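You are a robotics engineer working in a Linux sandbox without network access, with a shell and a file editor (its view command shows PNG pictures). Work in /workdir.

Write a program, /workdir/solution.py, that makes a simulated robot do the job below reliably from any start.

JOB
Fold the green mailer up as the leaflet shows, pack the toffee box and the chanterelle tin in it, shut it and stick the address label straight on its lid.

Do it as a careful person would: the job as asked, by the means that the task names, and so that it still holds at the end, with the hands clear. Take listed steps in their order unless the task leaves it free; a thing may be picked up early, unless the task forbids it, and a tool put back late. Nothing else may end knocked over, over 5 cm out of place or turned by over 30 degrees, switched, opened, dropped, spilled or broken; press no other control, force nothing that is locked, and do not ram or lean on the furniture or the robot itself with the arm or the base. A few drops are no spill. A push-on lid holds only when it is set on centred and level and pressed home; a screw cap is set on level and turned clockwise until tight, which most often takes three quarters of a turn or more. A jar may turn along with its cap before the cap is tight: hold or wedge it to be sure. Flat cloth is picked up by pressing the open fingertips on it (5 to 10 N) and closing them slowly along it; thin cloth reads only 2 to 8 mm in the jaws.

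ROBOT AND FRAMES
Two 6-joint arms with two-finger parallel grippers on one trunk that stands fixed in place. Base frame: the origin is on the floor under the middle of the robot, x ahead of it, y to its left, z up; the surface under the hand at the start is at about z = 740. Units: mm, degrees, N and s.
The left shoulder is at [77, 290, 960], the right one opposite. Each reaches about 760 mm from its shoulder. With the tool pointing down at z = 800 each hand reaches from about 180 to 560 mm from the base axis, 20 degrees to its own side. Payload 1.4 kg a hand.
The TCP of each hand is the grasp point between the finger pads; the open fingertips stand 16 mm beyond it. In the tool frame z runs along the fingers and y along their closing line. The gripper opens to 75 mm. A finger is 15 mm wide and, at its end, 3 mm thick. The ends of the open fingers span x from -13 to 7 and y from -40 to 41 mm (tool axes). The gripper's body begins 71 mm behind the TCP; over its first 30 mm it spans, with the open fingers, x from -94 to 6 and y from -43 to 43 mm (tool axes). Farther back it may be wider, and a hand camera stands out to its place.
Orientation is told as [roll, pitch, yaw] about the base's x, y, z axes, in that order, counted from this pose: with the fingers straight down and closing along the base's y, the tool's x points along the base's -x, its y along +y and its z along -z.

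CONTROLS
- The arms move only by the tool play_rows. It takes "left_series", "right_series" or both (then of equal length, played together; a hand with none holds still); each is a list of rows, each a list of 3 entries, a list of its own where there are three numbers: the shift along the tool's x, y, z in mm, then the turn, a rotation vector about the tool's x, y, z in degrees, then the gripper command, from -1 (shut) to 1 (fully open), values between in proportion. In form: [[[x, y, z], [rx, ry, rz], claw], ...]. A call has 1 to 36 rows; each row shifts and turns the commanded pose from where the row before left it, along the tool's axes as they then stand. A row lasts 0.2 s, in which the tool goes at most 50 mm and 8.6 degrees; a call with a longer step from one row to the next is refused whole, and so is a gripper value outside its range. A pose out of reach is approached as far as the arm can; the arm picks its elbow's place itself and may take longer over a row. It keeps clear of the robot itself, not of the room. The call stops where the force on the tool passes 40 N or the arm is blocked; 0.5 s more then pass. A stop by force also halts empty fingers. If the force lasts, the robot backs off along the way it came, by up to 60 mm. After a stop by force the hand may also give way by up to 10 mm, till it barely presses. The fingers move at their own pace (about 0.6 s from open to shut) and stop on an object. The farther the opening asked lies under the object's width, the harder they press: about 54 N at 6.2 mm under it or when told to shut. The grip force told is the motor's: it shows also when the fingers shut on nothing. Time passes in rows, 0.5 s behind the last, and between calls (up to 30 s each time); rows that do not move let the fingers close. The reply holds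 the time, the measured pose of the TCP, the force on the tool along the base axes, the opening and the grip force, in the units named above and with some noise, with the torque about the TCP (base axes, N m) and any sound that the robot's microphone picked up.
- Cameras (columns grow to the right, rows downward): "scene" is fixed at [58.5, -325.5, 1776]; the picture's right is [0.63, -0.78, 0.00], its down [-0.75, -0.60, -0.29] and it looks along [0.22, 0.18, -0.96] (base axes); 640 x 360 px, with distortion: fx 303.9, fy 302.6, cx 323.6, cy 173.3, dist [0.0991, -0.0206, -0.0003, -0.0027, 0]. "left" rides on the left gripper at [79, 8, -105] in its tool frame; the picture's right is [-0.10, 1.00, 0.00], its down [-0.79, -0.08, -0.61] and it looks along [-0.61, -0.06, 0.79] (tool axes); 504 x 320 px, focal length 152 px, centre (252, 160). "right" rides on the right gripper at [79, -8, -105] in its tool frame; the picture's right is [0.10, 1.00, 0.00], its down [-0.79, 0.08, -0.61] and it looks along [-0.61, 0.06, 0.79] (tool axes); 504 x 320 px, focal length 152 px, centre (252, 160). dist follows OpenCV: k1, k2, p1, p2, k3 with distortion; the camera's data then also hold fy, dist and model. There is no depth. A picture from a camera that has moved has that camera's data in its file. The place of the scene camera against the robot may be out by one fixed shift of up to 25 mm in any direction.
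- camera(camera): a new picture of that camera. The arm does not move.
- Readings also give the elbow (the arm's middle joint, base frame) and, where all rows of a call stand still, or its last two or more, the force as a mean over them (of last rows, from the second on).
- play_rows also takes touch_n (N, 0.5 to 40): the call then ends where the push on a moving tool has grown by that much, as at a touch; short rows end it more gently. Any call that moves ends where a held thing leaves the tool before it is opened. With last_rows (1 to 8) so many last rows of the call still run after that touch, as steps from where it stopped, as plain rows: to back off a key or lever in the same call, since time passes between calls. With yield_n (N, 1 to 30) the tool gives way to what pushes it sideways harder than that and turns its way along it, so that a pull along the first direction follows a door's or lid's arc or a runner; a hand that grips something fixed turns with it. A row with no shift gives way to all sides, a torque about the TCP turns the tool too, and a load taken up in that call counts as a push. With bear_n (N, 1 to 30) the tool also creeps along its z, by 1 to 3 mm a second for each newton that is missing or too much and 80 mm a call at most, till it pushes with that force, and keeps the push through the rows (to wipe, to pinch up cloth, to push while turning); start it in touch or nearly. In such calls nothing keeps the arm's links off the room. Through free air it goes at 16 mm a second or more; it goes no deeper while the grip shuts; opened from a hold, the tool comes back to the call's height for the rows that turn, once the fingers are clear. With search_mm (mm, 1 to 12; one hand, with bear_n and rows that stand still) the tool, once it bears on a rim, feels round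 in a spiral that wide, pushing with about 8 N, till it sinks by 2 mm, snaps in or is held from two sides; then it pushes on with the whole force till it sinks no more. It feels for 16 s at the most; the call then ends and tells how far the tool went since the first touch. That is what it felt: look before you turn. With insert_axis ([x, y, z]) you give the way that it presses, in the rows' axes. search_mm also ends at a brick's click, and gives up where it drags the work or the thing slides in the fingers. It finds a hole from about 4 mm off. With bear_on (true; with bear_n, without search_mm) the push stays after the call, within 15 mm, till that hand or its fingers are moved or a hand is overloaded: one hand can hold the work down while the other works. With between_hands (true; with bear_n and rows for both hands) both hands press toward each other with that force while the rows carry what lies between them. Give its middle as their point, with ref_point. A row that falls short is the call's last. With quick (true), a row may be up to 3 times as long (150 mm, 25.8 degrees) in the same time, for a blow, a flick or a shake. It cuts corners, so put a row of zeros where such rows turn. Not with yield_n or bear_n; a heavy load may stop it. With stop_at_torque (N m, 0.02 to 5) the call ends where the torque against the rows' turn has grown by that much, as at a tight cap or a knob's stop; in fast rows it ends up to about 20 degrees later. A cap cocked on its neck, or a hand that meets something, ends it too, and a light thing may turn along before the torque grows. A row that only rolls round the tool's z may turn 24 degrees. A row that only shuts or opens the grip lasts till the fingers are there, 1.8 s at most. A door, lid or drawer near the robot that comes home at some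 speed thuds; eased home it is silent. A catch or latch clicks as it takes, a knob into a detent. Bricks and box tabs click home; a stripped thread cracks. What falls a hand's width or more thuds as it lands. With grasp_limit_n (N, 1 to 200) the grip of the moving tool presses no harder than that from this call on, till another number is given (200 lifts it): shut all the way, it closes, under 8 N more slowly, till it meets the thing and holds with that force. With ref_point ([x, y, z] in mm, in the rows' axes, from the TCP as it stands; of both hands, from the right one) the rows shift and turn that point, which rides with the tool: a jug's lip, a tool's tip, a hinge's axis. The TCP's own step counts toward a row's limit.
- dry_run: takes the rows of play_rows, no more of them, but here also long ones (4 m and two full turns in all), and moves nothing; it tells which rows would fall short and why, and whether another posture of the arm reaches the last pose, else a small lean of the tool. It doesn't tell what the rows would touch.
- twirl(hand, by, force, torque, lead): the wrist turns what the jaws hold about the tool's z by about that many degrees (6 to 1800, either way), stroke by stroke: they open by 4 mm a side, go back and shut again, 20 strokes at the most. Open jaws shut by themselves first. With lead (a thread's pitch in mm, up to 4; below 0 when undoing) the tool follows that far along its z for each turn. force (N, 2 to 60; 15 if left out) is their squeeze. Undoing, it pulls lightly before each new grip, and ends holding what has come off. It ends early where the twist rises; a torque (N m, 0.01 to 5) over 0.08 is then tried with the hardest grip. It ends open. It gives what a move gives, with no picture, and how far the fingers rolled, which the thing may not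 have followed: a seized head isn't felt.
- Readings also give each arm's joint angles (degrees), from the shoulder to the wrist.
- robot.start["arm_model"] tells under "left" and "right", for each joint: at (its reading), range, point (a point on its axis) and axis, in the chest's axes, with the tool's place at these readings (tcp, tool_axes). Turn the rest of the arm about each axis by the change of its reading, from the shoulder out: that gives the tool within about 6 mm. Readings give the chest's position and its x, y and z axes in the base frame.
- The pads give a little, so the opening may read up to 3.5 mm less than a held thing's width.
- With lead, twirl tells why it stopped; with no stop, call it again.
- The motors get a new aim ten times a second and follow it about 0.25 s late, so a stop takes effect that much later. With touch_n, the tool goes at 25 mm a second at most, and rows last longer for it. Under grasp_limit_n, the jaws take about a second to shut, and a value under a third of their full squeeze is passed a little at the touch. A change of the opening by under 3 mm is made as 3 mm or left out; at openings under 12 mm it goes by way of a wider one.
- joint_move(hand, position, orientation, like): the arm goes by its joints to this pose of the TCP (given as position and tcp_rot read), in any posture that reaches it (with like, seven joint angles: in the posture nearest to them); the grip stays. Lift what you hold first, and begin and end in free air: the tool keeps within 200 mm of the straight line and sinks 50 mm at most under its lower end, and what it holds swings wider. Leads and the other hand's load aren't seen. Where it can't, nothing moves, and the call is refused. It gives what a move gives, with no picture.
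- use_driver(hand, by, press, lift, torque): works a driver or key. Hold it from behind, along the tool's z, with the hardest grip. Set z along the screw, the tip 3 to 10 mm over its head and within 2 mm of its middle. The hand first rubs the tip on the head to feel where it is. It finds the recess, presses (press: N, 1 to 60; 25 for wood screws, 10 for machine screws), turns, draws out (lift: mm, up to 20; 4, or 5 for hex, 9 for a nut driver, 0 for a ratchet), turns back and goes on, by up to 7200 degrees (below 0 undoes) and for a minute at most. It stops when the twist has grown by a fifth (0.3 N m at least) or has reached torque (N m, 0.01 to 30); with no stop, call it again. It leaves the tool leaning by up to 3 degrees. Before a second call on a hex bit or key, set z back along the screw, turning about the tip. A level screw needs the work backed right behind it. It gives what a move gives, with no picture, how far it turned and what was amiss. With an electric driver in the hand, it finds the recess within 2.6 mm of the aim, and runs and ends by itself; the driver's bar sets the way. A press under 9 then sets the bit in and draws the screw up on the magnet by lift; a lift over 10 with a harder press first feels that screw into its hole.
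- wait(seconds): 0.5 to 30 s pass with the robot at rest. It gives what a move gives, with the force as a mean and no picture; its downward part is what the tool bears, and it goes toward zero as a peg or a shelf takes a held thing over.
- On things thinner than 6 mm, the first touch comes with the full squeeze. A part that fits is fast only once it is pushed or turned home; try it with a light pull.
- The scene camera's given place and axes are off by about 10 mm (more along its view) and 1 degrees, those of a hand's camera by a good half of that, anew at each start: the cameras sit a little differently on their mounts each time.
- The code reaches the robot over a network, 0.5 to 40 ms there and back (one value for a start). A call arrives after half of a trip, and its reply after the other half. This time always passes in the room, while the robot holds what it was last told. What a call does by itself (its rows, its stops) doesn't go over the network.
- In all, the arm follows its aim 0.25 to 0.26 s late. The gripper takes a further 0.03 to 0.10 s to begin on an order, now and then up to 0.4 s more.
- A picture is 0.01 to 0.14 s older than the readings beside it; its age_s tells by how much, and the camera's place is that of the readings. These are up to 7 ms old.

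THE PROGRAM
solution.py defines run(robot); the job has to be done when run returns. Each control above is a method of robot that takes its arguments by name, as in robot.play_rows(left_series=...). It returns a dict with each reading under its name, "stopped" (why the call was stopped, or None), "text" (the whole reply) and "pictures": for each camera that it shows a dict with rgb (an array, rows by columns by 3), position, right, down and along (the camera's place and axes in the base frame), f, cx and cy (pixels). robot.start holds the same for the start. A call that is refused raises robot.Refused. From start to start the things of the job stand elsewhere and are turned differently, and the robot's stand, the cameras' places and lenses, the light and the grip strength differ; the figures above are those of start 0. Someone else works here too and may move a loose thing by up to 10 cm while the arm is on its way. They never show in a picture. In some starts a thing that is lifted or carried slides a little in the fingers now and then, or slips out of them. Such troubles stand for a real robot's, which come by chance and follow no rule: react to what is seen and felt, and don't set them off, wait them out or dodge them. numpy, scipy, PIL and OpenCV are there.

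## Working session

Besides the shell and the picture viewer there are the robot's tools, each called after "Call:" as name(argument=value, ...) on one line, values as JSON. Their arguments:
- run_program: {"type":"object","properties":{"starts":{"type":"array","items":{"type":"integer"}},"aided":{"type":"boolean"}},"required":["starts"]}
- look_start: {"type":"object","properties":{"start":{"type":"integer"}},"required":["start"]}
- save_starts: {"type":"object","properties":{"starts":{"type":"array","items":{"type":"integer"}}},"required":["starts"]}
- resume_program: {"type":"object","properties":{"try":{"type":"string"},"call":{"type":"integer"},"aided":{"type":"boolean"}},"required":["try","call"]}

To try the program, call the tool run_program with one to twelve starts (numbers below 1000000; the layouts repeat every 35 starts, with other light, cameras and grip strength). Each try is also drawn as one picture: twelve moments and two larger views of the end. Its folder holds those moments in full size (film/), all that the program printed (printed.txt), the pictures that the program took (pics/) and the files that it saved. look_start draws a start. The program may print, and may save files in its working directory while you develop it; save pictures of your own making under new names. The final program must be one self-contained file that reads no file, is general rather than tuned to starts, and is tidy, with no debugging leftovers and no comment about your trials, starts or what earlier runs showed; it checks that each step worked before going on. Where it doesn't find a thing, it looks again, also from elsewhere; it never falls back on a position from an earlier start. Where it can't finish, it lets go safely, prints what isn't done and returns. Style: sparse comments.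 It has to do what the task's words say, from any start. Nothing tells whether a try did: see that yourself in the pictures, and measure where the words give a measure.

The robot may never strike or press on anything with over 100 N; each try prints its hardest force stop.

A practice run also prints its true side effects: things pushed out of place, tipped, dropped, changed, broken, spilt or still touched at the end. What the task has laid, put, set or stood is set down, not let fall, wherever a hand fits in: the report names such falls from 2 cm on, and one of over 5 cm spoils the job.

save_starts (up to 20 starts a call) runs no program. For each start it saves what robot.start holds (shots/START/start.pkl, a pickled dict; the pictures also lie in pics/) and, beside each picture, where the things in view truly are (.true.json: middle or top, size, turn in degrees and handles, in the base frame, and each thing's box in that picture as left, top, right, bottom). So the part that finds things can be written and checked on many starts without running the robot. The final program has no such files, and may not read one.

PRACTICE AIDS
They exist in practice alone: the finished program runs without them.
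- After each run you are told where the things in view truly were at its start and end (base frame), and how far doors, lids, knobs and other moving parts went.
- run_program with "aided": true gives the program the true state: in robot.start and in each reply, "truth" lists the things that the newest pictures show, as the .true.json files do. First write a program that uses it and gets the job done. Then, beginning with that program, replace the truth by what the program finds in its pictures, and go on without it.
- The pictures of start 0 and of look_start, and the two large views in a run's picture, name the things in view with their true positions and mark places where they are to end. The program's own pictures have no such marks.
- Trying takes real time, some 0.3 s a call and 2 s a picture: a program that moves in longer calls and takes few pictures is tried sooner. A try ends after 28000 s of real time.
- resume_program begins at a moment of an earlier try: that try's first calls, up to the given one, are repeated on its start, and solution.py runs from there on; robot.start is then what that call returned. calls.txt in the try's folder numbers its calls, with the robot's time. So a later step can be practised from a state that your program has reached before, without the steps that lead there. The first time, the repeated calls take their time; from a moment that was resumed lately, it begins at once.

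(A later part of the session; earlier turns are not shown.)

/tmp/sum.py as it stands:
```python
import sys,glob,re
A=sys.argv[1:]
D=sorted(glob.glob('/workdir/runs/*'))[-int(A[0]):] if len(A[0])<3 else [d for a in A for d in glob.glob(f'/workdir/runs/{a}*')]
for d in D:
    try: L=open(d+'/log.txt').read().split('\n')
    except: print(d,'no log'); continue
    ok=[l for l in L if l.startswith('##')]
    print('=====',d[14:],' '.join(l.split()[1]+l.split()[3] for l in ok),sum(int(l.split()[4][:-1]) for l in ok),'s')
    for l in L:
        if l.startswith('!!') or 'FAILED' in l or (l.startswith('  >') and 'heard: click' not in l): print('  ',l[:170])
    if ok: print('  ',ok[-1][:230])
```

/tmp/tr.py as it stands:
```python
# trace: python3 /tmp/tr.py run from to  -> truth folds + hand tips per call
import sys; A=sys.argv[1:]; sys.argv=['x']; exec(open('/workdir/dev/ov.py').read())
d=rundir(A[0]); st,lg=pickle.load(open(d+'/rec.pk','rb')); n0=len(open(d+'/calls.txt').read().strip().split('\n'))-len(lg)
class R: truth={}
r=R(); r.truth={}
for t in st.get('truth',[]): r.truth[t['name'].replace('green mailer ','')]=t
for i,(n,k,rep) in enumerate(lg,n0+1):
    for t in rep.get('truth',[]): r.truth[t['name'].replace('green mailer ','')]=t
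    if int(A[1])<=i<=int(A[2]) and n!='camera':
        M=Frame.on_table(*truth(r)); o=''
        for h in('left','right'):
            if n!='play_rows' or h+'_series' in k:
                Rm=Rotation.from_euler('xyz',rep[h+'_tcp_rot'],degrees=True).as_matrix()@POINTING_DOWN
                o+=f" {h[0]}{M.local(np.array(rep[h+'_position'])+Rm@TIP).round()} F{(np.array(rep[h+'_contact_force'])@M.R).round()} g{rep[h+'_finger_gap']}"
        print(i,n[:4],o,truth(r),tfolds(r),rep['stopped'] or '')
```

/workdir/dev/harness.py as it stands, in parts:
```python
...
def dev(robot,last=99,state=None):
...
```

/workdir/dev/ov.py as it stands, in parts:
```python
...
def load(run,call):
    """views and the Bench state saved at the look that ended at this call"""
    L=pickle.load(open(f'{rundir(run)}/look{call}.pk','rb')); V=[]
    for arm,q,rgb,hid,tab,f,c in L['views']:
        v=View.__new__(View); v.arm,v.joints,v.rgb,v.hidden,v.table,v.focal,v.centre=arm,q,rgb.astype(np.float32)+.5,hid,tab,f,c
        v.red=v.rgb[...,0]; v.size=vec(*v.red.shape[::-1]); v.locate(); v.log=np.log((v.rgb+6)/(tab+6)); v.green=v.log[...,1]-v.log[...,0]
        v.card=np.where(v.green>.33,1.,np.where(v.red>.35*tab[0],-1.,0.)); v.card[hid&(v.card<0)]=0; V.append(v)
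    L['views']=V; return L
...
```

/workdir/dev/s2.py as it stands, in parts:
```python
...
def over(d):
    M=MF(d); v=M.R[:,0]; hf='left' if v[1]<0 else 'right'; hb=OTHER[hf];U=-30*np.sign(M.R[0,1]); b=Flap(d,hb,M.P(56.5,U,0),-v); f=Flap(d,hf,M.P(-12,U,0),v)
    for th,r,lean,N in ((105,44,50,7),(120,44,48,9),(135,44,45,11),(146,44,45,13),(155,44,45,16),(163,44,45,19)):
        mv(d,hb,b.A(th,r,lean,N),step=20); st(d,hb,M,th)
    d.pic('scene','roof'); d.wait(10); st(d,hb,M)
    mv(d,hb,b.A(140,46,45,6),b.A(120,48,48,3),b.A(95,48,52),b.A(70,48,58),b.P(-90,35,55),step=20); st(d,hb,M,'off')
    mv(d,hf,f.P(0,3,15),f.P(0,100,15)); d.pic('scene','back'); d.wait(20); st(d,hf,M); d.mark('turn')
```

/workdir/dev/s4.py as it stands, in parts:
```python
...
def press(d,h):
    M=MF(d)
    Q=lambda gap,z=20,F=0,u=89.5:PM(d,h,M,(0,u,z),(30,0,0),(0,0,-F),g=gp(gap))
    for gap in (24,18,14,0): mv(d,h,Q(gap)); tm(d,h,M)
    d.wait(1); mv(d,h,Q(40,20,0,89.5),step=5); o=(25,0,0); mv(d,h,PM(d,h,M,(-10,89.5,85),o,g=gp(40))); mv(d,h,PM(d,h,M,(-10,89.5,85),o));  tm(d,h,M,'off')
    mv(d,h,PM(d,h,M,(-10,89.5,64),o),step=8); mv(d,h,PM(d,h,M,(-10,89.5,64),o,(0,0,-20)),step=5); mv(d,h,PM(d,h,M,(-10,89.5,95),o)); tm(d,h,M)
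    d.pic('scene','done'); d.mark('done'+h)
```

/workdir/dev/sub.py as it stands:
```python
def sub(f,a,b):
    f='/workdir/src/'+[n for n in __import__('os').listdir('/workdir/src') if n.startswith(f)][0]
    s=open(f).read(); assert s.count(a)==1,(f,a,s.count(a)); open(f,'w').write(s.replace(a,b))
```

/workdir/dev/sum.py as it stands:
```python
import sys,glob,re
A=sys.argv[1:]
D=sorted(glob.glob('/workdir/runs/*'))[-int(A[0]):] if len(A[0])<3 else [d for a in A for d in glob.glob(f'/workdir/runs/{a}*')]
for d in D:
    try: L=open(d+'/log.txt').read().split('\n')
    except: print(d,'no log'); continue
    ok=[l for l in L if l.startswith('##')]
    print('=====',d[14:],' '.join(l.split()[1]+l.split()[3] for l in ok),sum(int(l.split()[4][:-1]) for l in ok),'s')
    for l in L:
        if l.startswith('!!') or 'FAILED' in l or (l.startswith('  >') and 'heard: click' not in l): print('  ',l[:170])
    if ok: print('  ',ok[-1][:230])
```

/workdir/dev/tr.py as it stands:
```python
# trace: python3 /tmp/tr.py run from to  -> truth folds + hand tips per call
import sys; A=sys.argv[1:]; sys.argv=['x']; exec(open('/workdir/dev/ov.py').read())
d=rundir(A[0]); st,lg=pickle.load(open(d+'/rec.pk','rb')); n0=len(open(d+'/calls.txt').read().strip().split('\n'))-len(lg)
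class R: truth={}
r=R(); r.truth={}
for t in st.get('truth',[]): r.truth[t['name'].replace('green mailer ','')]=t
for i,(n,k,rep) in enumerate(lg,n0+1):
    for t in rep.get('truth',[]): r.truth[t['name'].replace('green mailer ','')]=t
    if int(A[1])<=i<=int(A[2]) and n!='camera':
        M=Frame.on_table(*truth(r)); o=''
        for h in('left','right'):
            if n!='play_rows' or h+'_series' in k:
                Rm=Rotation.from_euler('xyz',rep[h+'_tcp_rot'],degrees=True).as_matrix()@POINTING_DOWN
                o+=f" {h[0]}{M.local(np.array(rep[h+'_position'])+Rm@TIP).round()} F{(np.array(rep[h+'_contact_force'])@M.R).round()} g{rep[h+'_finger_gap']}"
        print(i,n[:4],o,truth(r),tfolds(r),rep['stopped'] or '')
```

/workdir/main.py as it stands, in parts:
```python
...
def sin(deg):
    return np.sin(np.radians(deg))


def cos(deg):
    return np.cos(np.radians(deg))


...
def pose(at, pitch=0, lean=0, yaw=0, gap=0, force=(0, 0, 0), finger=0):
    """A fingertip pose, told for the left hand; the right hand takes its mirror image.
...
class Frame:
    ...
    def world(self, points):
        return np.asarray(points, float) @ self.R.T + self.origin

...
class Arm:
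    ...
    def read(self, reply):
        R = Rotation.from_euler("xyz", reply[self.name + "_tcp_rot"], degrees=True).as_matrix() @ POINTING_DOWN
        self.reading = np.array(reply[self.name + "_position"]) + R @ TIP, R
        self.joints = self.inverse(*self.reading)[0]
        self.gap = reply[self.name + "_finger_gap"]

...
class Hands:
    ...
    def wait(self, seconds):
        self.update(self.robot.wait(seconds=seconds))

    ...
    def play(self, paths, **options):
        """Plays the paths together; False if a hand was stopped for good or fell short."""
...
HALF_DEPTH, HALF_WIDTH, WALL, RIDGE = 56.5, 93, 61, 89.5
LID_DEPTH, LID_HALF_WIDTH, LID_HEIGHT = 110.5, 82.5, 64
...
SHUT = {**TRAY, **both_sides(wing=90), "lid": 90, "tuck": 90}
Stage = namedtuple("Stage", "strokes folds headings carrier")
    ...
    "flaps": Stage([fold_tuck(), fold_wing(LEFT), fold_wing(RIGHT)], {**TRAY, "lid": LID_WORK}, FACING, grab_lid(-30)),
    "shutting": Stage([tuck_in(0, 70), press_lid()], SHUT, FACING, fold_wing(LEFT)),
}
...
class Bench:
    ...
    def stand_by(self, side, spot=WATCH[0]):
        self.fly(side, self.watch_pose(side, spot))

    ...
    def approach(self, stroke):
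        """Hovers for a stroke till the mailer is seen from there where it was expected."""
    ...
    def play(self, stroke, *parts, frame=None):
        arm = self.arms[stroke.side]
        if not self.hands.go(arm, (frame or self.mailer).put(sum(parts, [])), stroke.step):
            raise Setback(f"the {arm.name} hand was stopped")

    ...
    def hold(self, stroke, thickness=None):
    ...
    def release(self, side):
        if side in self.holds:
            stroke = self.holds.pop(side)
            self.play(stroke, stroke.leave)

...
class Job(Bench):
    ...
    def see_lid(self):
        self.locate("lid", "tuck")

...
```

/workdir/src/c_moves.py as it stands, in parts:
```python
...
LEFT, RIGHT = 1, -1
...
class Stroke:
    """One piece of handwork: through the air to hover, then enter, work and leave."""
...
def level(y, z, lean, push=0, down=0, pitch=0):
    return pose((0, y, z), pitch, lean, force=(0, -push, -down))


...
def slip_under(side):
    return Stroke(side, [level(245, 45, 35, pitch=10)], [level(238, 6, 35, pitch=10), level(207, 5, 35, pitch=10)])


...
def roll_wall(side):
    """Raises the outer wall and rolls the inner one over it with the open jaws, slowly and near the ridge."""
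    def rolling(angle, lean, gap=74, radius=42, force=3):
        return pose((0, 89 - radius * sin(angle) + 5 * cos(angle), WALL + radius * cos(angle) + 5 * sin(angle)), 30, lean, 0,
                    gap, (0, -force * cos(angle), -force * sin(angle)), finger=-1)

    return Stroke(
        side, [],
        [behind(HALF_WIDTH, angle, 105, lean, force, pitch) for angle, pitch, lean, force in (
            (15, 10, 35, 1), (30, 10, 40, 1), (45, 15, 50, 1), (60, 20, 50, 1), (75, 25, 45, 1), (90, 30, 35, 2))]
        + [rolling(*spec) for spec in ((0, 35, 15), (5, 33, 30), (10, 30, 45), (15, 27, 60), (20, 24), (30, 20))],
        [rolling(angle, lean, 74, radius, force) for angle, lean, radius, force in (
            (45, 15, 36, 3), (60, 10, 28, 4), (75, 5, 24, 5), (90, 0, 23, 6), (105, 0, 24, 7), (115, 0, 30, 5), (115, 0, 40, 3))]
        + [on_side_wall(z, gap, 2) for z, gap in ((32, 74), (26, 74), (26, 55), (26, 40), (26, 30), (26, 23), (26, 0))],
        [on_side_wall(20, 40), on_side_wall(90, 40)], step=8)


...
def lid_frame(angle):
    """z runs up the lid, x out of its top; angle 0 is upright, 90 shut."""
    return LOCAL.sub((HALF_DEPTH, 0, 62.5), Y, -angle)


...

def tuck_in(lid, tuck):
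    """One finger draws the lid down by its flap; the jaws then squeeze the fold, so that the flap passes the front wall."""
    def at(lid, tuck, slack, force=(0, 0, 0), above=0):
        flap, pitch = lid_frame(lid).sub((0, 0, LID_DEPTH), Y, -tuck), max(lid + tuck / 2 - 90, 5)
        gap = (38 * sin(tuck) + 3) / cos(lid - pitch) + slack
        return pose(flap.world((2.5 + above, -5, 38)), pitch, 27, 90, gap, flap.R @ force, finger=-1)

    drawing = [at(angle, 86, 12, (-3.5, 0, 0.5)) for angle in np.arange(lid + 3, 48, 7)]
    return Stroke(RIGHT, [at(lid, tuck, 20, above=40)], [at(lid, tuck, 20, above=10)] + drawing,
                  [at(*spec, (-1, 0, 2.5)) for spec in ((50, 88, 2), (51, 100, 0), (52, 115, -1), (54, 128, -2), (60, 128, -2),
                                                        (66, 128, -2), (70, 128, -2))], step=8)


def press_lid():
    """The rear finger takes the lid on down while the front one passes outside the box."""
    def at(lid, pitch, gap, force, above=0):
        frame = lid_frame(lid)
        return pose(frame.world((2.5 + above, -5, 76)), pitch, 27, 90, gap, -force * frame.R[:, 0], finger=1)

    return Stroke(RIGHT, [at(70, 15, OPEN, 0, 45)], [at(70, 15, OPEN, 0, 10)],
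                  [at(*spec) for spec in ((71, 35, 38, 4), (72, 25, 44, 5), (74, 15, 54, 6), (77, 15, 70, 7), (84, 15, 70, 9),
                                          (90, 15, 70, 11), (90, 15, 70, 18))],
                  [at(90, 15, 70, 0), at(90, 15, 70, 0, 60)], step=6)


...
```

```bash
cd /workdir; python3 /tmp/tr.py 093 362 409 | sed -E 's/ (lfe|lbe|lo|lr|rfe|rbe|ro|rr|ri)[0-9]+//g; s/(lw[0-9]+) li[0-9]+/\1/' | cut -c1-170
```

```text
365 play  r[ 42.   6. 224.] F[-4. -1. -1.] g58.8 [401. -37.   4.] fr90 ba91 li4 tu66 lw104 rw99 
368 play  r[-21.   5. 123.] F[ 1. -1.  3.] g65.0 [401. -37.   4.] fr90 ba91 li35 tu98 lw103 rw99 
369 play  r[-31.   6. 109.] F[5. 3. 1.] g59.9 [399. -37.   4.] fr90 ba91 li50 tu90 lw103 rw99 
370 play  r[-32.   5. 105.] F[3. 2. 3.] g53.2 [398. -37.   4.] fr90 ba91 li54 tu93 lw103 rw99 
371 play  r[-36.   4. 103.] F[1. 1. 1.] g43.4 [411. -36.   2.] fr90 ba91 li58 tu95 lw103 rw99 
372 play  r[-43.   5. 100.] F[-3. -2.  2.] g33.6 [423. -36.   1.] fr90 ba91 li63 tu93 lw103 rw99 
373 play  r[-47.   5.  94.] F[-0.  0.  3.] g33.6 [423. -36.   1.] fr90 ba91 li66 tu89 lw103 rw99 
374 play  r[-52.   6.  85.] F[ 0. -0.  4.] g33.6 [424. -36.   1.] fr90 ba91 li72 tu86 lw103 rw99 
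375 play  r[-54.   6.  79.] F[-1.  0.  3.] g33.6 [424. -36.   1.] fr90 ba91 li75 tu84 lw103 rw99 
376 play  r[-89.  -3.  54.] F[-7. -3. 25.] g70.0 [426. -36.   2.] fr91 ba91 li88 tu27 lw103 rw99 
377 wait  l[-95. 225. 174.] F[ 1.  0. -0.] g75.0 r[-90.  -3.  54.] F[-6. -2. 23.] g70.0 [427. -36.   2.] fr91 ba91 li88 tu22 lw103 rw99 
378 play  r[-90.   4. 115.] F[-0.  0. -2.] g70.0 [432. -32.   2.] fr91 ba91 li58 tu41 lw103 rw99 
379 play  r[-116. -205.  173.] F[ 1. -1. -1.] g75.0 [433. -33.   2.] fr91 ba91 li58 tu42 lw103 rw99 
382 play  l[-103.  223.  173.] F[ 5. -1.  1.] g75.0 [433. -33.   2.] fr91 ba91 li58 tu42 lw103 rw99 
383 play  l[-103.  233.  247.] F[-1. -0. -1.] g75.0 [433. -33.   2.] fr91 ba91 li54 tu42 lw103 rw99 
384 play  r[-116. -202.  174.] F[-4. -2. -1.] g75.0 [433. -33.   2.] fr91 ba91 li54 tu42 lw103 rw99 
385 play  r[-117. -211.  246.] F[-1. -1. -2.] g75.0 [433. -33.   2.] fr91 ba91 li54 tu42 lw103 rw99 
386 play  l[-67. 211. 177.] F[-2.  1.  1.] g75.0 [433. -33.   2.] fr91 ba91 li54 tu42 lw103 rw99 
387 play  r[ -84. -202.  171.] F[-4.  0. -1.] g75.0 [433. -33.   2.] fr91 ba91 li54 tu42 lw103 rw99 
392 play  l[-65. 225. 176.] F[ 3. -2.  1.] g75.0 [433. -33.   2.] fr91 ba91 li54 tu42 lw103 rw99 
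393 play  r[-53.   6. 146.] F[-4. -2. -0.] g75.0 [433. -33.   2.] fr91 ba91 li54 tu42 lw103 rw99 
396 play  r[-41.   5. 115.] F[-2. -1.  1.] g75.0 [434. -33.   2.] fr91 ba91 li57 tu53 lw103 rw99 
397 play  r[-45.   4. 106.] F[-3. -1.  0.] g59.9 [438. -33.   3.] fr91 ba91 li61 tu56 lw103 rw99 
398 play  r[-46.   4. 104.] F[3. 2. 0.] g52.9 [449. -32.   2.] fr91 ba91 li64 tu58 lw103 rw99 
399 play  r[-50.   4. 103.] F[ 2.  2. -0.] g43.1 [459. -31.   1.] fr91 ba91 li66 tu58 lw103 rw99 
400 play  r[-55.   5. 100.] F[1. 1. 0.] g35.0 [468. -31.  -1.] fr91 ba91 li68 tu58 lw103 rw99 
401 play  r[-59.   4.  94.] F[-1. -1. -0.] g35.0 [469. -31.  -1.] fr91 ba91 li72 tu58 lw103 rw99 
402 play  r[-62.   3.  86.] F[-0. -1.  3.] g35.0 [469. -31.  -1.] fr91 ba91 li75 tu58 lw103 rw99 
403 play  r[-65.   3.  80.] F[-2. -3.  0.] g35.0 [469. -31.  -1.] fr91 ba91 li78 tu58 lw103 rw99 
404 play  r[-139.  -20.   35.] F[ 2.  2. -1.] g70.0 [482. -32.   0.] fr91 ba91 li65 tu58 lw103 rw99 
405 wait  l[-123.  222.  176.] F[-1.  0.  0.] g75.0 r[-140.  -21.   35.] F[-0.  1.  0.] g70.0 [482. -32.   0.] fr91 ba91 li65 tu58 lw103 rw99 
406 play  r[-129.   -3.  115.] F[-0. -0. -2.] g70.0 [503. -25.  -1.] fr91 ba91 li51 tu54 lw103 rw99 
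407 play  r[-141. -217.  172.] F[-0.  0. -1.] g75.0 [503. -25.  -1.] fr91 ba91 li51 tu54 lw103 rw99 
```

```bash
cd /workdir; grep -l '^== 11' runs/*/log.txt | while read f; do echo $f; sed -n '/^== 11/,/^== 12/p' $f | grep -E '^(##|!!|  >)' | cut -c1-200; done; ls /tmp/src_*; grep -n "def shut" -A32 /tmp/src_086/f_job.py; grep -n "RIDGE_HOLD" -B1 -A3 /tmp/src_086/c_moves.py
```

```text
runs/075_start10/log.txt
runs/076_start10/log.txt
runs/077_start10/log.txt
runs/078_start10/log.txt
runs/079_start10/log.txt
runs/083_start33/log.txt
!! [247] Setback: the lid did not stay shut.
!! [280] Setback: the lid did not stay shut.
## 11 FAIL @280 190s [ 400. -107.  -17.] fr91 ba91 li54 tu57 lfe90 lbe90 lw103 lo90 lr84 li96 rfe90 rbe90 rw99 ro90 rr91 ri88  
runs/086_start29/log.txt
!! [341] Setback: the lid did not stay shut.
!! [376] Setback: the lid did not stay shut.
## 11 FAIL @376 313s [329.  20. -13.] fr90 ba89 li80 tu97 lfe90 lbe90 lw-19 lo90 lr95 li84 rfe90 rbe90 rw-19 ro90 rr95 ri86  
runs/089_start29/log.txt
!! [366] Setback: the lid did not stay shut.
!! [393] Setback: the lid did not stay shut.
## 11 FAIL @393 184s [419.   7.   0.] fr91 ba90 li58 tu18 lfe90 lbe90 lw103 lo90 lr83 li96 rfe90 rbe90 rw99 ro90 rr81 ri98  
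runs/093_start2/log.txt
!! [381] Setback: the lid did not stay shut.
!! [409] Setback: the lid did not stay shut.
## 11 FAIL @409 145s [503. -25.  -1.] fr91 ba91 li51 tu54 lfe90 lbe90 lw103 lo90 lr83 li96 rfe90 rbe90 rw99 ro90 rr80 ri99  
/tmp/src_081:
a_base.py
b_vision.py
c_moves.py
d_plan.py
e_bench.py
f_job.py

/tmp/src_086:
a_base.py
b_vision.py
c_moves.py
d_plan.py
e_bench.py
f_job.py
336:    def shut(self):
337-        self.see_lid()
338-        self.place_box(STAGES["shutting"])
339-        self.hold(RIDGE_HOLD)
340-        press = press_lid()
341-        if self.lid_angle < 68:
342-            self.approach(tuck_in(self.lid_angle, 70))
343-            tuck = tuck_in(self.lid_angle, 70)
344-            self.play(tuck, tuck.hover, tuck.enter)
345-            self.drive(tuck, 4)
346-        else:
347-            self.approach(press)
348-            self.play(press, press.hover, press.enter)
349-        self.play(press, press.work)
350-        self.hands.wait(15)
351-        self.play(press, press.leave)
352-        self.folds = dict(SHUT)
353-        self.release(LEFT)
354-        self.stand_by(RIGHT)
355-        self.see_lid()
356-        expect(self.lid_angle > 82 and self.folds["tuck"] > 75, "the lid did not stay shut")
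357-        self.folds = dict(SHUT)
358-
359-    # The label
360-
361-    def see_label(self):
362-        """Finds the label anew with the right hand's camera."""
363-        found = find_label([View(self.hands, self.arms[RIGHT])])
364-        for spot in [] if found else BASE.put(SURVEY[1:5], RIGHT):
365-            self.fly(RIGHT, spot)
366-            found = find_label([View(self.hands, self.arms[RIGHT])])
367-            if found:
368-                break
208-
209:RIDGE_HOLD = Stroke(LEFT, [on_ridge(110)], [on_ridge(70), on_ridge(65)], [on_ridge(65, down) for down in (5, 12, 24)],
210-                    [on_ridge(65, 8), on_ridge(65), on_ridge(110)], step=6)
211-
212-
```

```bash
cd /workdir; grep -n "def shut" -A32 /tmp/src_081/f_job.py | head -45; grep -n "def fold_wing" -A60 /tmp/src_081/c_moves.py | sed -n 14,50p; grep -n "def on_ridge" -A3 /tmp/src_086/c_moves.py;  f(){ sed -E 's/ (lfe|lbe|lo|lr|rfe|rbe|ro|rr|ri)[0-9]+//g; s/(lw-?[0-9]+) li[0-9]+/\1/' | cut -c1-150; }; python3 /tmp/tr.py 083_start33 226 247 | f;  python3 /tmp/tr.py 089 345 366 | f
```

```text
321:    def shut(self):
322-        self.see_lid()
323-        self.place_box(STAGES["shutting"])
324-        steer, push = steer_tuck(), push_lid(self.lid_angle)
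325-        if self.lid_angle < 60:
326-            self.approach(steer)
327-            self.fly(RIGHT, self.mailer.put(push.hover)[0])
328-            self.play(steer, steer.hover, steer.enter)
329-            self.play(push, push.hover, push.enter)
330-            steer = steer_tuck(self.pushed_angle(), self.folds["tuck"])
331-            self.play(steer, steer.work)
332-            self.play(push, push.work)
333-            self.play(steer, steer.leave)
334-        else:
335-            self.approach(push)
336-            self.play(push, push.hover, push.enter, push.work)
337-        expect(self.pushed_angle() > 65, "the tuck flap caught on the front wall")
338-        self.play(push, push.leave)
339-        self.hands.wait(15)
340-        self.play(push, [shifted(push.leave[-1], 60 * Z, force=0 * Z)])
341-        self.folds = dict(SHUT)
342-        self.stand_by(RIGHT)
343-        self.see_lid()
344-        expect(self.lid_angle > 82 and self.folds["tuck"] > 75, "the lid did not stay shut")
345-        self.folds = dict(SHUT)
346-
347-    # The label
348-
349-    def see_label(self):
350-        """Finds the label anew with the right hand's camera."""
351-        found = find_label([View(self.hands, self.arms[RIGHT])])
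352-        for spot in [] if found else BASE.put(SURVEY[1:5], RIGHT):
353-            self.fly(RIGHT, spot)
200-def steer_tuck(lid=52, tuck=75):
201-    """A finger at the front wall that stops the box from sliding, then guides the tuck flap inside."""
202-    def at(*p, force=(0, 0, 0)):
203-        return Pose(vec(*p), turn(X, -40) @ pose(p, 36, 0, 90).R, 0, vec(*force))
204-
205-    def on_flap(angle, force):
206-        flap = lid_frame(lid).sub((0, 0, LID_DEPTH), Y, -angle)
207-        return at(*flap.world((4, 20, 37)), force=-force * flap.R[:, 0])
208-
209-    sweep = zip(np.linspace(min(tuck, 90) - 30, 114, 7), (0, 0, 0.5, 1.5, 2.5, 3, 3.5))
210-    return Stroke(LEFT, [at(-95, 70, 100)], [at(-72, 5, 40), at(-60, 5, 35)],
211-                  [at(-90, 15, 50), at(-108, 20, 105), at(-100, 20, 135)] + [on_flap(*spec) for spec in sweep],
212-                  [at(-72, 35, 84), at(-100, 100, 120)], step=10)
213-
214-
215-def push_lid(angle=0):
216-    def at(angle, force):
217-        lid = lid_frame(angle)
218-        return pose(lid.world((7, 0, np.interp(angle, [20, 55, 75, 85], [85, 65, 65, 85]))), 0, 50, 15, 0, -force * lid.R[:, 0])
219-    return Stroke(RIGHT, [pose((100, 130, 170), 15, 45)],
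220-                  [at(min(angle, 45) - 18, 0)] + [at(a, 4) for a in (10, 30, 45, 56) if a > min(angle, 45)],
221-                  [at(62, 5), at(68, 5), at(74, 5)], [at(80, 4), at(85, 4), at(90, 4), at(90, 12)], step=8)
222-
223-
224-def peel(pitch, yaw):
225-    """In the label's frame: the near finger bends the tab up, the jaws take it and draw the label off."""
226-    def at(x, z, gap):
227-        return pose((TAB - LABEL_LENGTH / 2 + x, 0, z), pitch, 0, yaw, gap, finger=-np.sign(yaw))
228-    return Stroke(RIGHT, [at(-42, 70, 60)], [at(-38, -18, 60), at(-18, -18, 60)],
229-                  [at(-14, -8, 50), at(-10, 0, 35), at(-6, 5, 20), at(-4, 7, 10), at(-3, 7, 0)],
230-                  [at(-3, 20, 0), at(10, 50, 0), at(35, 85, 0), at(35, 130, 0)], step=5)
231-
232-
233-LABEL_PLACE = vec(0, -19, LID_HEIGHT)
234-
235-
236-def lay_label(yaw):
205:def on_ridge(z, down=0):
206-    return pose((-10, 89.5 + max(z - 70, 0), z), 10, 45, force=(0, 0, -down))
207-
208-
226 play  l[ 45.  64. 101.] F[-2.  2.  8.] g4.0 [392. -78.  -6.] fr90 ba90 li16 tu71 lw172 rw100 
227 play  l[ 46. 156. 132.] F[ 3. -1. -1.] g50.2 [392. -78.  -6.] fr90 ba90 li16 tu71 lw104 rw100 
228 play  l[-94. 212. 172.] F[ 1. -1. -2.] g74.9 [392. -78.  -6.] fr90 ba90 li4 tu70 lw104 rw100 
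233 play  l[-93.  61. 103.] F[ 2. -1. -1.] g0.0 [392. -78.  -6.] fr90 ba90 li4 tu70 lw104 rw100 
236 play  r[  97. -133.  176.] F[-6.  1.  0.] g0.0 [392. -78.  -6.] fr90 ba90 li4 tu70 lw104 rw100 
237 play  l[-61.  -2.  40.] F[-2.  2.  2.] g0.0 [392. -78.  -6.] fr90 ba90 li4 tu70 lw104 rw100 
238 play  r[  8.  -3. 111.] F[ 2. -0.  6.] g0.0 [391. -78.  -7.] fr90 ba91 li50 tu69 lw103 rw100 
239 play  l[  9.  13. 107.] F[-4.  2.  2.] g0.0 [342. -70. -12.] fr90 ba91 li4 tu84 lw103 rw100 
240 play  r[57. -2. 89.] F[5. 1. 6.] g0.0 [341. -69. -14.] fr90 ba91 li5 tu83 lw103 rw100 
241 play  l[-52.  80. 123.] F[ 2. -3. -2.] g0.0 [329. -66. -17.] fr90 ba91 li8 tu71 lw103 rw99 
242 play  r[ 62. -17.  53.] F[-1. -1. -1.] g0.0 [306. -61. -15.] fr90 ba91 li9 tu71 lw103 rw99 
243 wait  l[-26.  83. 123.] F[ 0. -1. -1.] g0.0 r[ 62. -17.  53.] F[-1. -0.  0.] g0.0 [306. -61. -15.] fr90 ba91 li9 tu71 lw103 rw99 
244 play  r[ 56.  -3. 133.] F[ 0. -0. -1.] g0.0 [306. -61. -15.] fr90 ba91 li9 tu70 lw103 rw99 
245 play  r[  65. -214.  170.] F[-4.  0. -1.] g74.6 [306. -61. -15.] fr90 ba91 li9 tu70 lw103 rw99 
345 play  l[-59. 228. 173.] F[-2.  1. -3.] g74.5 [393.   4.   2.] fr90 ba91 li4 tu67 lw104 rw99 
350 play  r[ 51.  -4. 222.] F[-7. -4. -4.] g54.0 [393.   4.   2.] fr90 ba91 li4 tu67 lw104 rw99 
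353 play  r[-17.  -7. 125.] F[2. 1. 2.] g54.0 [393.   4.   2.] fr90 ba91 li41 tu89 lw103 rw99 
354 play  r[-18.  -7. 117.] F[ 0. -0.  2.] g54.0 [394.   4.   2.] fr90 ba91 li44 tu94 lw103 rw99 
355 play  r[-22.  -7. 113.] F[2. 1. 3.] g47.1 [397.   5.   2.] fr90 ba91 li44 tu96 lw103 rw99 
356 play  r[-21.  -7. 109.] F[-2. -2.  2.] g42.2 [400.   6.   2.] fr90 ba91 li47 tu101 lw103 rw99 
357 play  r[-24.  -7. 104.] F[-1.  1.  2.] g38.8 [403.   7.   2.] fr90 ba91 li51 tu102 lw103 rw99 
358 play  r[-26.  -7.  98.] F[-0. -0.  2.] g38.8 [403.   7.   2.] fr90 ba91 li55 tu102 lw103 rw99 
359 play  r[-29.  -7.  91.] F[1. 1. 2.] g38.8 [404.   7.   1.] fr90 ba91 li60 tu101 lw103 rw99 
360 play  r[-29.  -6.  88.] F[-1. -2.  6.] g38.0 [405.   7.   1.] fr91 ba91 li60 tu106 lw103 rw99 
361 play  r[-53. -11.  51.] F[-6. -2. 24.] g69.5 [388.   0.   0.] fr91 ba91 li87 tu36 lw103 rw99 
362 wait  l[-61. 229. 174.] F[-0.  0. -0.] g74.5 r[-53. -12.  51.] F[-7. -2. 23.] g69.5 [388.   1.   0.] fr91 ba91 li87 tu34 lw103 rw99 
363 play  r[-51.  -5. 113.] F[-0. -0. -2.] g69.5 [392.   4.   0.] fr91 ba91 li54 tu56 lw103 rw99 
364 play  r[ -78. -214.  173.] F[-2. -2. -2.] g74.5 [392.   4.   0.] fr91 ba91 li54 tu56 lw103 rw99 
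```

```bash
cd /workdir; python3 - <<'E'
exec(open('/tmp/sub.py').read())
s=open('src/c_moves.py').read()
a=s.index('def tuck_in(lid, tuck):'); b=s.index('def press_lid():')
new='''def behind_box(out, y, z, down=0):
    return pose((HALF_DEPTH + 6.5 + out, y, z), -8, 45, force=(0, 0, -down))


BACKSTOP = Stroke(LEFT, [behind_box(25, 120, 100)], [behind_box(18, 20, 14), behind_box(-4, 20, 8)],
                  [behind_box(-4, 20, 0, 5), behind_box(-4, 20, 0, 12)],
                  [behind_box(0, 20, 4), behind_box(18, 20, 16), behind_box(25, 120, 100)], step=8)


def tuck_in(lid, tuck):
    """The front finger draws the lid down by its flap and bends that past the front wall; the rear one takes over."""
    def at(lid, tuck, slack, force=(0, 0, 0), above=0):
        flap, pitch = lid_frame(lid).sub((0, 0, LID_DEPTH), Y, -tuck), max(lid + tuck / 2 - 90, 5)
        gap = (33 * sin(tuck) + 3) / cos(lid - pitch) + slack
        return pose(flap.world((2.5 + above, -12, 33)), pitch, 27, 90, gap, flap.R @ force, finger=-1)

    drawing = [at(angle, 86, 14, (-3.5, 0, 0.5)) for angle in np.arange(lid + 3, 45, 7)]
    first = max(lid, 45)
    return Stroke(RIGHT, [at(lid, tuck, 20, above=40)], [at(lid, tuck, 20, above=10)] + drawing,
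                  [at(*spec, (-4, 0, 1)) for spec in ((first, 92, 14), (first, 105, 12), (first + 1, 118, 10), (55, 118, 9),
                                                      (60, 118, 7), (64, 116, 3), (67, 113, -1), (70, 110, -2))], step=8)


'''
open('src/c_moves.py','w').write(s[:a]+new+s[b:])
sub('c','[level(245, 45, 35, pitch=10)], [level(238, 6, 35, pitch=10), level(207, 5, 35, pitch=10)]','[level(245, 45, 42, pitch=10)], [level(238, 6, 42, pitch=10), level(202, 5, 42, pitch=10)]')
sub('c','(15, 10, 35, 1), (30, 10, 40, 1)','(15, 10, 42, 1), (30, 10, 42, 1)')
sub('d','Stage([tuck_in(0, 70), press_lid()], SHUT','Stage([BACKSTOP, tuck_in(0, 70), press_lid()], SHUT')
sub('f','''            self.approach(tuck_in(self.lid_angle, 70))
''','''            self.hold(BACKSTOP)
            self.approach(tuck_in(self.lid_angle, 70))
''')
sub('f','''        self.play(press, press.work)
        self.hands.wait(15)
''','''        self.play(press, press.work)
        self.release(LEFT)
        self.hands.wait(12)
''')
sub('f','''        self.folds = dict(SHUT)
        self.stand_by(RIGHT)
        self.see_lid()
''','''        self.folds = dict(SHUT)
        for side in self.arms:
            self.stand_by(side)
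        self.see_lid()
''')
E
python3 dev/build.py; cat /tmp/dry.py | head -40; grep -n "shutting" runs/093*/log.txt runs/086_start2/log.txt | cut -c1-600
```

```text
# dry run of Job with truth instead of vision
import sys,os,json; os.makedirs('/tmp/mock',exist_ok=True); os.chdir('/tmp/mock'); sys.path.insert(0,'/workdir/dev')
exec(open('/workdir/dev/harness.py').read()); from mock2 import Mock
def dry(st,last=99,first=1):
    r=Rec(Mock(st)); J=Job(r); T={}
    for f in glob.glob(f'/workdir/shots/{st}/pics/*.true.json'):
        for t in json.load(open(f))['things']: T[t['name']]=t
    l=T['address label']; m=T['green mailer']; J.mailer=Frame.on_table(*m['centre'][:2],m['yaw']+90); J.label=Frame.on_table(*l['centre'][:2],l['yaw']+90,75)
    J.goods={n:Frame.on_table(*T[n]['centre'][:2],T[n]['yaw']) for n in GOODS}
    near=np.clip(min(min(g.origin[0] for g in J.goods.values())-70,l['centre'][0]-70,m['centre'][0]-90),170,315)
    J.site=Site(J.arms,J.label,np.array([[-1,0,near],[0,1,-l['centre'][1]-820]]),J.mailer); f=f'/tmp/mock/plan{st}.pk'
    if os.path.exists(f): J.places=pickle.load(open(f,'rb'))
    else:
        J.places={}; p=None
        for n,s in STAGES.items(): J.places[n]=p=J.site.choose(s,p)
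        J.places['nudging']=J.site.choose(NUDGING,J.places['front wall'])
        pickle.dump(J.places,open(f,'wb'))
    J.hands.travel({a:BASE.put(SURVEY[-1:],a.side) for a in J.hands.arms})
    Bench.look=lambda s,*a,**k:True; Job.see_good=lambda s,n:True; Job.see_label=lambda s:True; Job.in_box=lambda s,n:True; Job.see_lid=lambda s:0; View.whiteness=lambda s,l:.4; main.expect=lambda c,t:c or t.startswith(('the jaws','the wall','the label','the tuck')) or 'slipped' in t or print('EXPECT',t); main.ONE_PLY=main.TWO_PLY=(-9,99); main.WING_PLY=-1
    Job.lift_flap=lambda s,k:(s.approach(k),s.play(k,[p._replace(force=0*Z) for p in k.poses]))
    _fly=Bench.fly
    def fly(s,side,goal):
        a=s.arms[side]; pts=s.obstacles(side); tr=[]; r.r.hook=lambda m:tr.append(Pose(m.pose[a.name][0]+m.pose[a.name][1]@TIP,m.pose[a.name][1],m.gap[a.name],None)); n=r.n
        _fly(s,side,goal); r.r.hook=None; c=[clearance(p,pts) for p in tr]
        if min(c)<8: print(f'   fly {a.name} n={n} rows {len(tr)} c {c[0]:.0f} {min(c):.0f} {c[-1]:.0f} ->',s.mailer.local(goal.p).round())
    J.fly=fly.__get__(J); _sl=J.slide
    def slide(n,spot): print('   slide',n[:3],J.goods[n].origin[:2],spot[:2]); _sl(n,spot)
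    _in=J.hands.go_both; LEGS=[]
    J.hands.go_both=lambda p,step:(len(p[J.hands.left])>4 and LEGS.append(len(p[J.hands.left])),_in(p,step))[1]
    J.hands.__class__.heard=property(lambda s:'click',lambda s,v:0); J.slide=slide; _sh=J.shove; J.shove=lambda p:(print('   shove',J.mailer.place,p),_sh(p)); out=f'{st} near {near:.0f}:'
    for i,(what,step) in list(enumerate(J.steps()))[first:last+1]:
        t0=time.time()
        try: step()
        except Setback as e: print('  SETBACK',st,what,e); break
        out+=f' {i}@{r.n}/{time.time()-t0:.0f}s'
    print(out,[tuple(int(x) for x in p) for p in [J.places[k] for k in('nudging','front wall','back wall','right ears')]],[round(J.site.rate(stage_moves({**STAGES,'nudging':NUDGING}[n]),{**STAGES,'nudging':NUDGING}[n].folds,p[None])[0]) for n,p in J.places.items()],J.peeling(),'legs',LEGS,'rows',sum(max(len(k.get('left_series',[])),len(k.get('right_series',[]))) for _,k,_ in r.log),flush=True)
for st in sys.argv[1:]: dry(int(st))
runs/086_start2/log.txt:3:{'front wall': array([386., -65.,  90.]), 'back wall': array([386., -65.,  90.]), 'right ears': array([386., -35.,  15.]), 'left side': array([398., -50., -10.]), 'right side': array([398., -20., -15.]), 'packing': array([386., -20., -10.]), 'flaps': array([386.,  10.,   0.]), 'shutting': array([386., -20.,   0.]), 'nudging': array([386., -65.,  90.])} label [ 477.7 -395.    38.2] {'toffee box': array([440.2, 339.8, 108.1]), 'chanterelle tin': array([324.3, 260.9,  14.7])} err [-13.7   0.1   0.5]
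```

```bash
cd /workdir; rm -f /tmp/mock/plan*.pk; (for s in 2 29 14 21; do timeout 500 python3 /tmp/dry.py $s > /tmp/dry$s.txt 2>&1 & done; wait); tail -n 6 /tmp/dry{2,29,14,21}.txt | cut -c1-420; python3 - <<'E'
import pickle
for s in (2,29,14,21): print(s,pickle.load(open(f'/tmp/mock/plan{s}.pk','rb'))['shutting'])
E
cat > solution.py <<'E'
exec(open('/workdir/dev/harness.py').read()); main.ATTEMPTS=2
def run(robot): dev(robot,99,(86,9,29))
E
```

```text
==> /tmp/dry2.txt <==
   slide tof [450. 341.] [465. 360.]
   slide cha [338. 261.] [345. 360.]
   fly right n=127 rows 8 c 70 8 8 -> [ 100. -150.  105.]
   shove [386. -35.   0.] [386. -80.  15.]
2 near 268: 1@9/3s 2@30/9s 3@54/1s 4@66/1s 5@79/1s 6@89/0s 7@103/1s 8@116/1s 9@126/1s 10@170/1s 11@188/1s 12@203/2s 13@211/0s [(386, -65, 90), (386, -65, 90), (386, -65, 90), (386, -35, 15)] [40, 40, 40, 40, 40, 40, 40, 40, 40] (25, -90) legs [13, 10, 8] rows 2101

==> /tmp/dry29.txt <==
   slide cha [374. 446.] [375. 540.]
   slide tof [543. 460.] [450. 450.]
29 near 304: 1@9/3s 2@37/14s 3@67/2s 4@79/1s 5@92/1s 6@102/0s 7@117/0s 8@130/1s 9@140/1s 10@185/1s 11@203/0s 12@214/0s 13@222/0s [(398, 25, 90), (398, 100, 90), (398, 70, 90), (434, 160, 0)] [40, 40, 40, 40, 38, 40, 40, 40, 40] (25, 90) legs [16, 16, 10] rows 2207

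==> /tmp/dry14.txt <==
   slide tof [394. 369.] [345. 465.]
14 near 275: 1@5/3s 2@28/7s 3@58/1s 4@70/1s 5@83/1s 6@93/0s 7@108/0s 8@121/1s 9@131/1s 10@176/1s 11@194/1s 12@205/0s 13@213/0s [(386, 40, 90), (386, 115, 90), (386, 70, 90), (434, 160, 0)] [40, 40, 40, 40, 40, 40, 40, 40, 40] (25, 90) legs [7, 10] rows 2069

==> /tmp/dry21.txt <==
   slide cha [318. 368.] [255. 465.]
   slide tof [487. 345.] [390. 525.]
   fly right n=76 rows 6 c 29 5 5 -> [ -91. -175.   45.]
21 near 170: 1@9/3s 2@39/13s 3@68/1s 4@80/1s 5@93/1s 6@103/0s 7@117/0s 8@130/1s 9@141/1s 10@186/1s 11@204/0s 12@215/0s 13@223/0s [(350, 55, 90), (362, 85, 110), (362, 70, 90), (374, 130, 10)] [38, 35, 22, 22, 40, 40, 40, 40, 40] (0, 90) legs [12, 12, 5] rows 2215
2 [386. -35.   0.]
29 [398. -20.   0.]
14 [374.  25.   0.]
21 [386.  -5.   0.]
```

Call:
resume_program(try="086_start29", call=277, aided=true)

```text
start 29: the program ran to its end; ended at 820 s after 130 calls; force stops 0; side effects: none; picture: runs/094_start29/film.png
truly, at the start (base frame, mm): green mailer middle [415.0, 198.0, 741.0], turned -130.0 degrees; toffee box middle [543.0, 460.0, 749.0], turned -8.0 degrees; green mailer inside top [418.0, 195.0, 743.0], turned -130.0 degrees; chanterelle tin middle [374.0, 446.0, 749.0], turned -122.0 degrees; address label middle [376.0, -217.0, 815.0], turned -92.0 degrees; green mailer right inner wall middle [292.0, 52.0, 741.0], turned to 0.0 degrees (shut 90.0, open 0.0); green mailer right wall top middle [313.0, 77.0, 741.0], turned to 0.0 degrees (shut 90.0, open 0.0); green mailer right outer wall middle [335.0, 103.0, 741.0], turned to -0.0 degrees (shut 90.0, open 0.0); green mailer front wall middle [348.0, 254.0, 741.0], turned to 0.0 degrees (shut 90.0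, open 0.0); green mailer right back ear middle [406.0, 55.0, 741.0], turned to 0.0 degrees (shut 90.0, open 0.0); green mailer right front ear middle [275.0, 165.0, 741.0], turned to -0.0 degrees (shut 90.0, open 0.0); green mailer left front ear middle [423.0, 341.0, 741.0], turned to -0.0 degrees (shut 90.0, open 0.0); green mailer right lid wing middle [480.0, 6.0, 741.0], turned to 0.0 degrees (shut 90.0, open 0.0); green mailer left outer wall middle [495.0, 293.0, 741.0], turned to -0.0 degrees (shut 90.0, open 0.0); label feeder middle [402.0, -218.0, 777.0], turned -92.0 degrees; green mailer left wall top middle [517.0, 319.0, 741.0], turned to 0.0 degrees (shut 90.0, open 0.0)
truly, at the end (base frame, mm): address label middle [383.0, -35.0, 803.0], turned -91.0 degrees; label feeder middle [402.0, -217.0, 777.0], turned -92.0 degrees; green mailer left wall top middle [384.0, 72.0, 803.0], turned to 79.6 degrees (shut 90.0, open 0.0); green mailer right wall top middle [381.0, -108.0, 803.0], turned to 81.5 degrees (shut 90.0, open 0.0); green mailer left outer wall middle [384.0, 75.0, 772.0], turned to 89.6 degrees (shut 90.0, open 0.0); green mailer left inner wall middle [384.0, 68.0, 774.0], turned to 99.7 degrees (shut 90.0, open 0.0); green mailer right outer wall middle [381.0, -112.0, 772.0], turned to 89.6 degrees (shut 90.0, open 0.0); green mailer right inner wall middle [381.0, -105.0, 774.0], turned to 97.8 degrees (shut 90.0, open 0.0); flower wreath middle [410.0, -423.0, 818.0], turned -90.0 degrees; green mailer lid middle [383.0, -18.0, 800.0], turned to 91.5 degrees (shut 90.0, open 0.0); green mailer front wall middle [326.0, -17.0, 772.0], turned to 89.5 degrees (shut 90.0, open 0.0)
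truly, parts that move: green mailer right inner wall turns from 90 (shut) to 0 (open) degrees: 0 at the start, 0 to 98.5 on the way, 97.8 at the end; green mailer right wall top turns from 90 (shut) to 0 (open) degrees: 0 at the start, 0 to 81.5 on the way, 81.5 at the end; green mailer right outer wall turns from 90 (shut) to 0 (open) degrees: -0 at the start, -0 to 90.4 on the way, 89.6 at the end; green mailer front wall turns from 90 (shut) to 0 (open) degrees: 0 at the start, 0 to 89.6 on the way, 89.5 at the end; green mailer right back ear turns from 90 (shut) to 0 (open) degrees: 0 at the start, 0 to 0 on the way, 0 at the end; green mailer right front ear turns from 90 (shut) to 0 (open) degrees: -0 at the start, -0 to 89.5 on the way, 89.5 at the end; green mailer left front ear turns from 90 (shut) to 0 (open) degrees: -0 at the start, -0 to -0 on the way, -0 at the end; green mailer right lid wing turns from 90 (shut) to 0 (open) degrees: 0 at the start, -1.9 to 172 on the way, 98.7 at the end
13 ok 401 label [  0. -17.  63.] 0.0 [801.0, 805.0] lid 91.5
```

```bash
cd /workdir; python3 /tmp/sum.py 1; cat > /tmp/f.sh <<'E'
python3 /tmp/tr.py "$@" | sed -E 's/ (lfe|lbe|lo|lr|rfe|rbe|ro|rr|ri)[0-9]+//g; s/(lw-?[0-9]+) li[0-9]+/\1/' | cut -c1-150
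E
d=$(ls -d runs/* | tail -1); n=$(grep '^## 10' $d/log.txt | sed 's/.*@\([0-9]*\).*/\1/'); sh /tmp/f.sh $(basename $d) $n $((n+26))
```

```text
===== 094_start29 10@338 11@373 12@388 13@401 592 s
     > 361 ['stopped in row 2 (right hand): the held thing left the tool; the commanded pose is now the measured one']
     > 363 ['stopped in row 2 (right hand): the held thing left the tool; the commanded pose is now the measured one']
   ## 13 ok @401 49s [383. -18.  -1.] fr90 ba91 li92 tu88 lfe90 lbe90 lw103 lo90 lr80 li100 rfe90 rbe90 rw99 ro90 rr82 ri98 label [  0. -17.  63.] 0.0 [801.0, 805.0] lid 91.5 
341 play  l[ -2. 120. 111.] F[-3.  1. -0.] g0.0 [394.   4.   3.] fr90 ba91 li4 tu68 lw104 rw99 
342 play  r[  -5. -127.  111.] F[-6. -1. -0.] g0.0 [394.   4.   3.] fr90 ba91 li4 tu68 lw104 rw99 
345 play  l[-0. 88. 28.] F[-3.  6.  2.] g0.0 r[ -2. -97.  27.] F[ 3. -2. -1.] g0.0 [390. -13.  -2.] fr90 ba91 li4 tu68 lw104 rw99 
346 play  l[ -3. 120. 110.] F[-1. -1. -1.] g0.0 r[  -4. -125.  110.] F[-0.  0. -1.] g0.0 [390. -13.  -2.] fr90 ba91 li3 tu68 lw104 rw99 
349 play  l[ 84. 119.  96.] F[-8.  0.  0.] g0.0 [390. -13.  -2.] fr90 ba91 li3 tu68 lw104 rw99 
352 play  l[60. 16. -3.] F[ 2.  3. 13.] g0.0 [386. -13.   0.] fr90 ba91 li3 tu68 lw103 rw99 
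353 play  r[ 60.   3. 224.] F[1. 0. 2.] g53.6 [386. -13.   0.] fr90 ba91 li3 tu68 lw103 rw99 
355 play  r[-10.   1. 125.] F[2. 1. 2.] g58.5 [386. -13.   0.] fr90 ba91 li39 tu91 lw103 rw99 
356 play  r[ -9.   1. 119.] F[-0. -0.  3.] g61.9 [386. -13.   0.] fr90 ba91 li39 tu97 lw103 rw99 
357 play  r[ -7.   2. 115.] F[1. 0. 2.] g55.9 [386. -13.   0.] fr90 ba91 li36 tu107 lw103 rw99 
358 play  r[ -6.   1. 112.] F[1. 1. 2.] g47.5 [387. -12.   0.] fr90 ba90 li39 tu112 lw103 rw99 
359 play  r[-11.   1. 102.] F[0. 0. 4.] g45.6 [387. -12.   0.] fr90 ba90 li45 tu115 lw103 rw99 
360 play  r[-16.   1.  95.] F[2. 3. 1.] g43.3 [388. -12.   0.] fr90 ba91 li51 tu115 lw103 rw99 
361 play  r[-20.   1.  90.] F[-0. -0.  1.] g41.0 [389. -11.   0.] fr90 ba91 li55 tu115 lw103 rw99 stopped in row 2 (right hand): the held thing left t
362 play  l[59. 12. -4.] F[ 5. -0. 13.] g0.0 r[-20.   0.  89.] F[0. 0. 3.] g40.7 [389. -11.   0.] fr90 ba91 li55 tu115 lw103 rw99 
363 play  r[-25.   1.  83.] F[-0. -1.  2.] g38.4 [389. -12.  -1.] fr90 ba91 li62 tu113 lw103 rw99 stopped in row 2 (right hand): the held thing left t
364 play  l[59. 13. -4.] F[ 1.  1. 13.] g0.0 r[-26.  -0.  81.] F[1. 2. 4.] g38.4 [389. -12.  -1.] fr90 ba91 li63 tu111 lw103 rw99 
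```

```bash
cd /workdir; sh /tmp/f.sh 094 365 372; sed -n '/^== 11/,/^== 12/p' runs/094*/log.txt | cut -c1-170
```

```text
365 play  r[-28.   1.  74.] F[0. 1. 4.] g38.4 [388. -14.  -1.] fr90 ba91 li68 tu108 lw103 rw99 
366 play  r[-52. -10.  47.] F[ 0. -0. 14.] g70.7 [382. -18.  -1.] fr89 ba91 li91 tu88 lw103 rw99 
367 play  l[ 87. 124.  92.] F[-0.  0. -2.] g0.0 [382. -18.  -1.] fr89 ba91 li92 tu88 lw103 rw99 
368 wait  l[ 88. 124.  93.] F[ 0. -0. -1.] g0.0 r[-51. -11.  47.] F[ 0. -1. 12.] g70.7 [382. -18.  -1.] fr89 ba91 li92 tu88 lw103 rw99 
369 play  r[-44.  -0. 113.] F[-1. -1. -2.] g70.3 [382. -18.  -1.] fr89 ba91 li92 tu88 lw103 rw99 
370 play  l[-61. 212. 175.] F[ 4. -2. -0.] g74.9 [382. -18.  -1.] fr89 ba91 li92 tu88 lw103 rw99 
371 play  r[ -68. -212.  174.] F[4. 1. 1.] g74.9 [382. -18.  -1.] fr89 ba91 li92 tu88 lw103 rw99 
== 11 shut the lid
 [340] look True [389.  13.   4.] d [ 0.  1. -0.] err [-5.  9.  1.] [(241, 0.79), (243, 0.79), (243, 0.79), (242, 0.79)] fr95/90 ba90/91 li4/4 tu70/68 lfe87/90 rfe80/90 l
 [344] look True [389.  13.   4.] d [-0. -0.  0.] err [-5.  9.  1.] [(338, 0.63), (338, 0.64)] fr89/90 ba95/91 li-1/4 tu69/68 lfe87/90 rfe84/90 lbe87/90 rbe78/90 lo88/90 
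 [345] l  off [ 1.3 -2.8  2.1] F [ 0. -5.  0.] felt [-3.  6.  2.] gap 0.0
 [345] r  off [ 0.1  6.2 -0.4] F [0. 5. 0.] felt [ 3. -2. -1.] gap 0.0
 [348] look True [388.  -4.   0.] d [2. 1. 0.] err [-2.  9.  2.] [(278, 0.7), (281, 0.68)] fr88/90 ba92/91 li3/3 tu69/68 lfe86/90 rfe85/90 lbe87/90 rbe83/90 lo90/90 ro87/
 [351] look True [388.  -4.   0.] d [-0. -0.  0.] err [-2.  9.  2.] [(220, 0.72), (220, 0.72)] fr91/90 ba92/91 li2/3 tu69/68 lfe86/90 rfe87/90 lbe87/90 rbe86/90 lo89/90 r
 [352] l  off [-1.6  4.1 -2.5] F [  0.   0. -12.] felt [ 2.  3. 13.] gap 0.0
 [354] look True [385.  -6.   2.] d [-3. -1.  2.] err [-1.  7.  2.] [(71, 0.87)] fr92/90 ba91/91 li3/3 tu68/68 lfe86/90 rfe87/90 lbe87/90 rbe86/90 lo89/90 ro85/90 lw106/1
 [355] r  off [ 2.1 -0.4 -1.7] F [ 2.  0. -3.] felt [2. 1. 2.] gap 58.5
 [356] r  off [ 2.5 -0.  -0.7] F [ 2.  0. -3.] felt [-0. -0.  3.] gap 61.9
 [357] r  off [ 3.7  0.5 -0.5] F [ 3.  0. -3.] felt [1. 0. 2.] gap 55.9
 [358] r  off [4.6 1.8 0.7] F [ 4.  0. -2.] felt [1. 1. 2.] gap 47.5
 [359] r  off [7.5 3.9 4.1] F [ 4.  0. -1.] felt [0. 0. 4.] gap 45.6
 [360] r  off [9.7 5.1 6.9] F [ 4.  0. -1.] felt [2. 3. 1.] gap 43.3
  > 361 ['stopped in row 2 (right hand): the held thing left the tool; the commanded pose is now the measured one']
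 [362] r  off [12.4  7.1 11.5] F [ 4.  0. -1.] felt [0. 0. 3.] gap 40.7
  > 363 ['stopped in row 2 (right hand): the held thing left the tool; the commanded pose is now the measured one']
 [364] r  off [12.8  7.8 12.6] F [ 4.  0. -1.] felt [1. 2. 4.] gap 38.4
 [365] r  off [12.5  7.6 12.9] F [ 4.  0. -1.] felt [0. 1. 4.] gap 38.4
 [366] r  off [ -6.3 -11.   -7.8] F [ -0.  -0. -18.] felt [ 0. -0. 14.] gap 70.7
 [373] look True [379. -11.   1.] d [-6. -5. -1.] err [-3.  7.  2.] [(294, 0.79), (297, 0.79), (295, 0.79), (297, 0.79)] fr92/89 ba91/91 li90/92 tu90/88 lfe84/90 rfe84/90
## 11 ok @373 159s [382. -18.  -1.] fr89 ba91 li92 tu88 lfe90 lbe90 lw103 lo90 lr80 li100 rfe90 rbe90 rw99 ro90 rr81 ri98  
== 12 stick the label on
```

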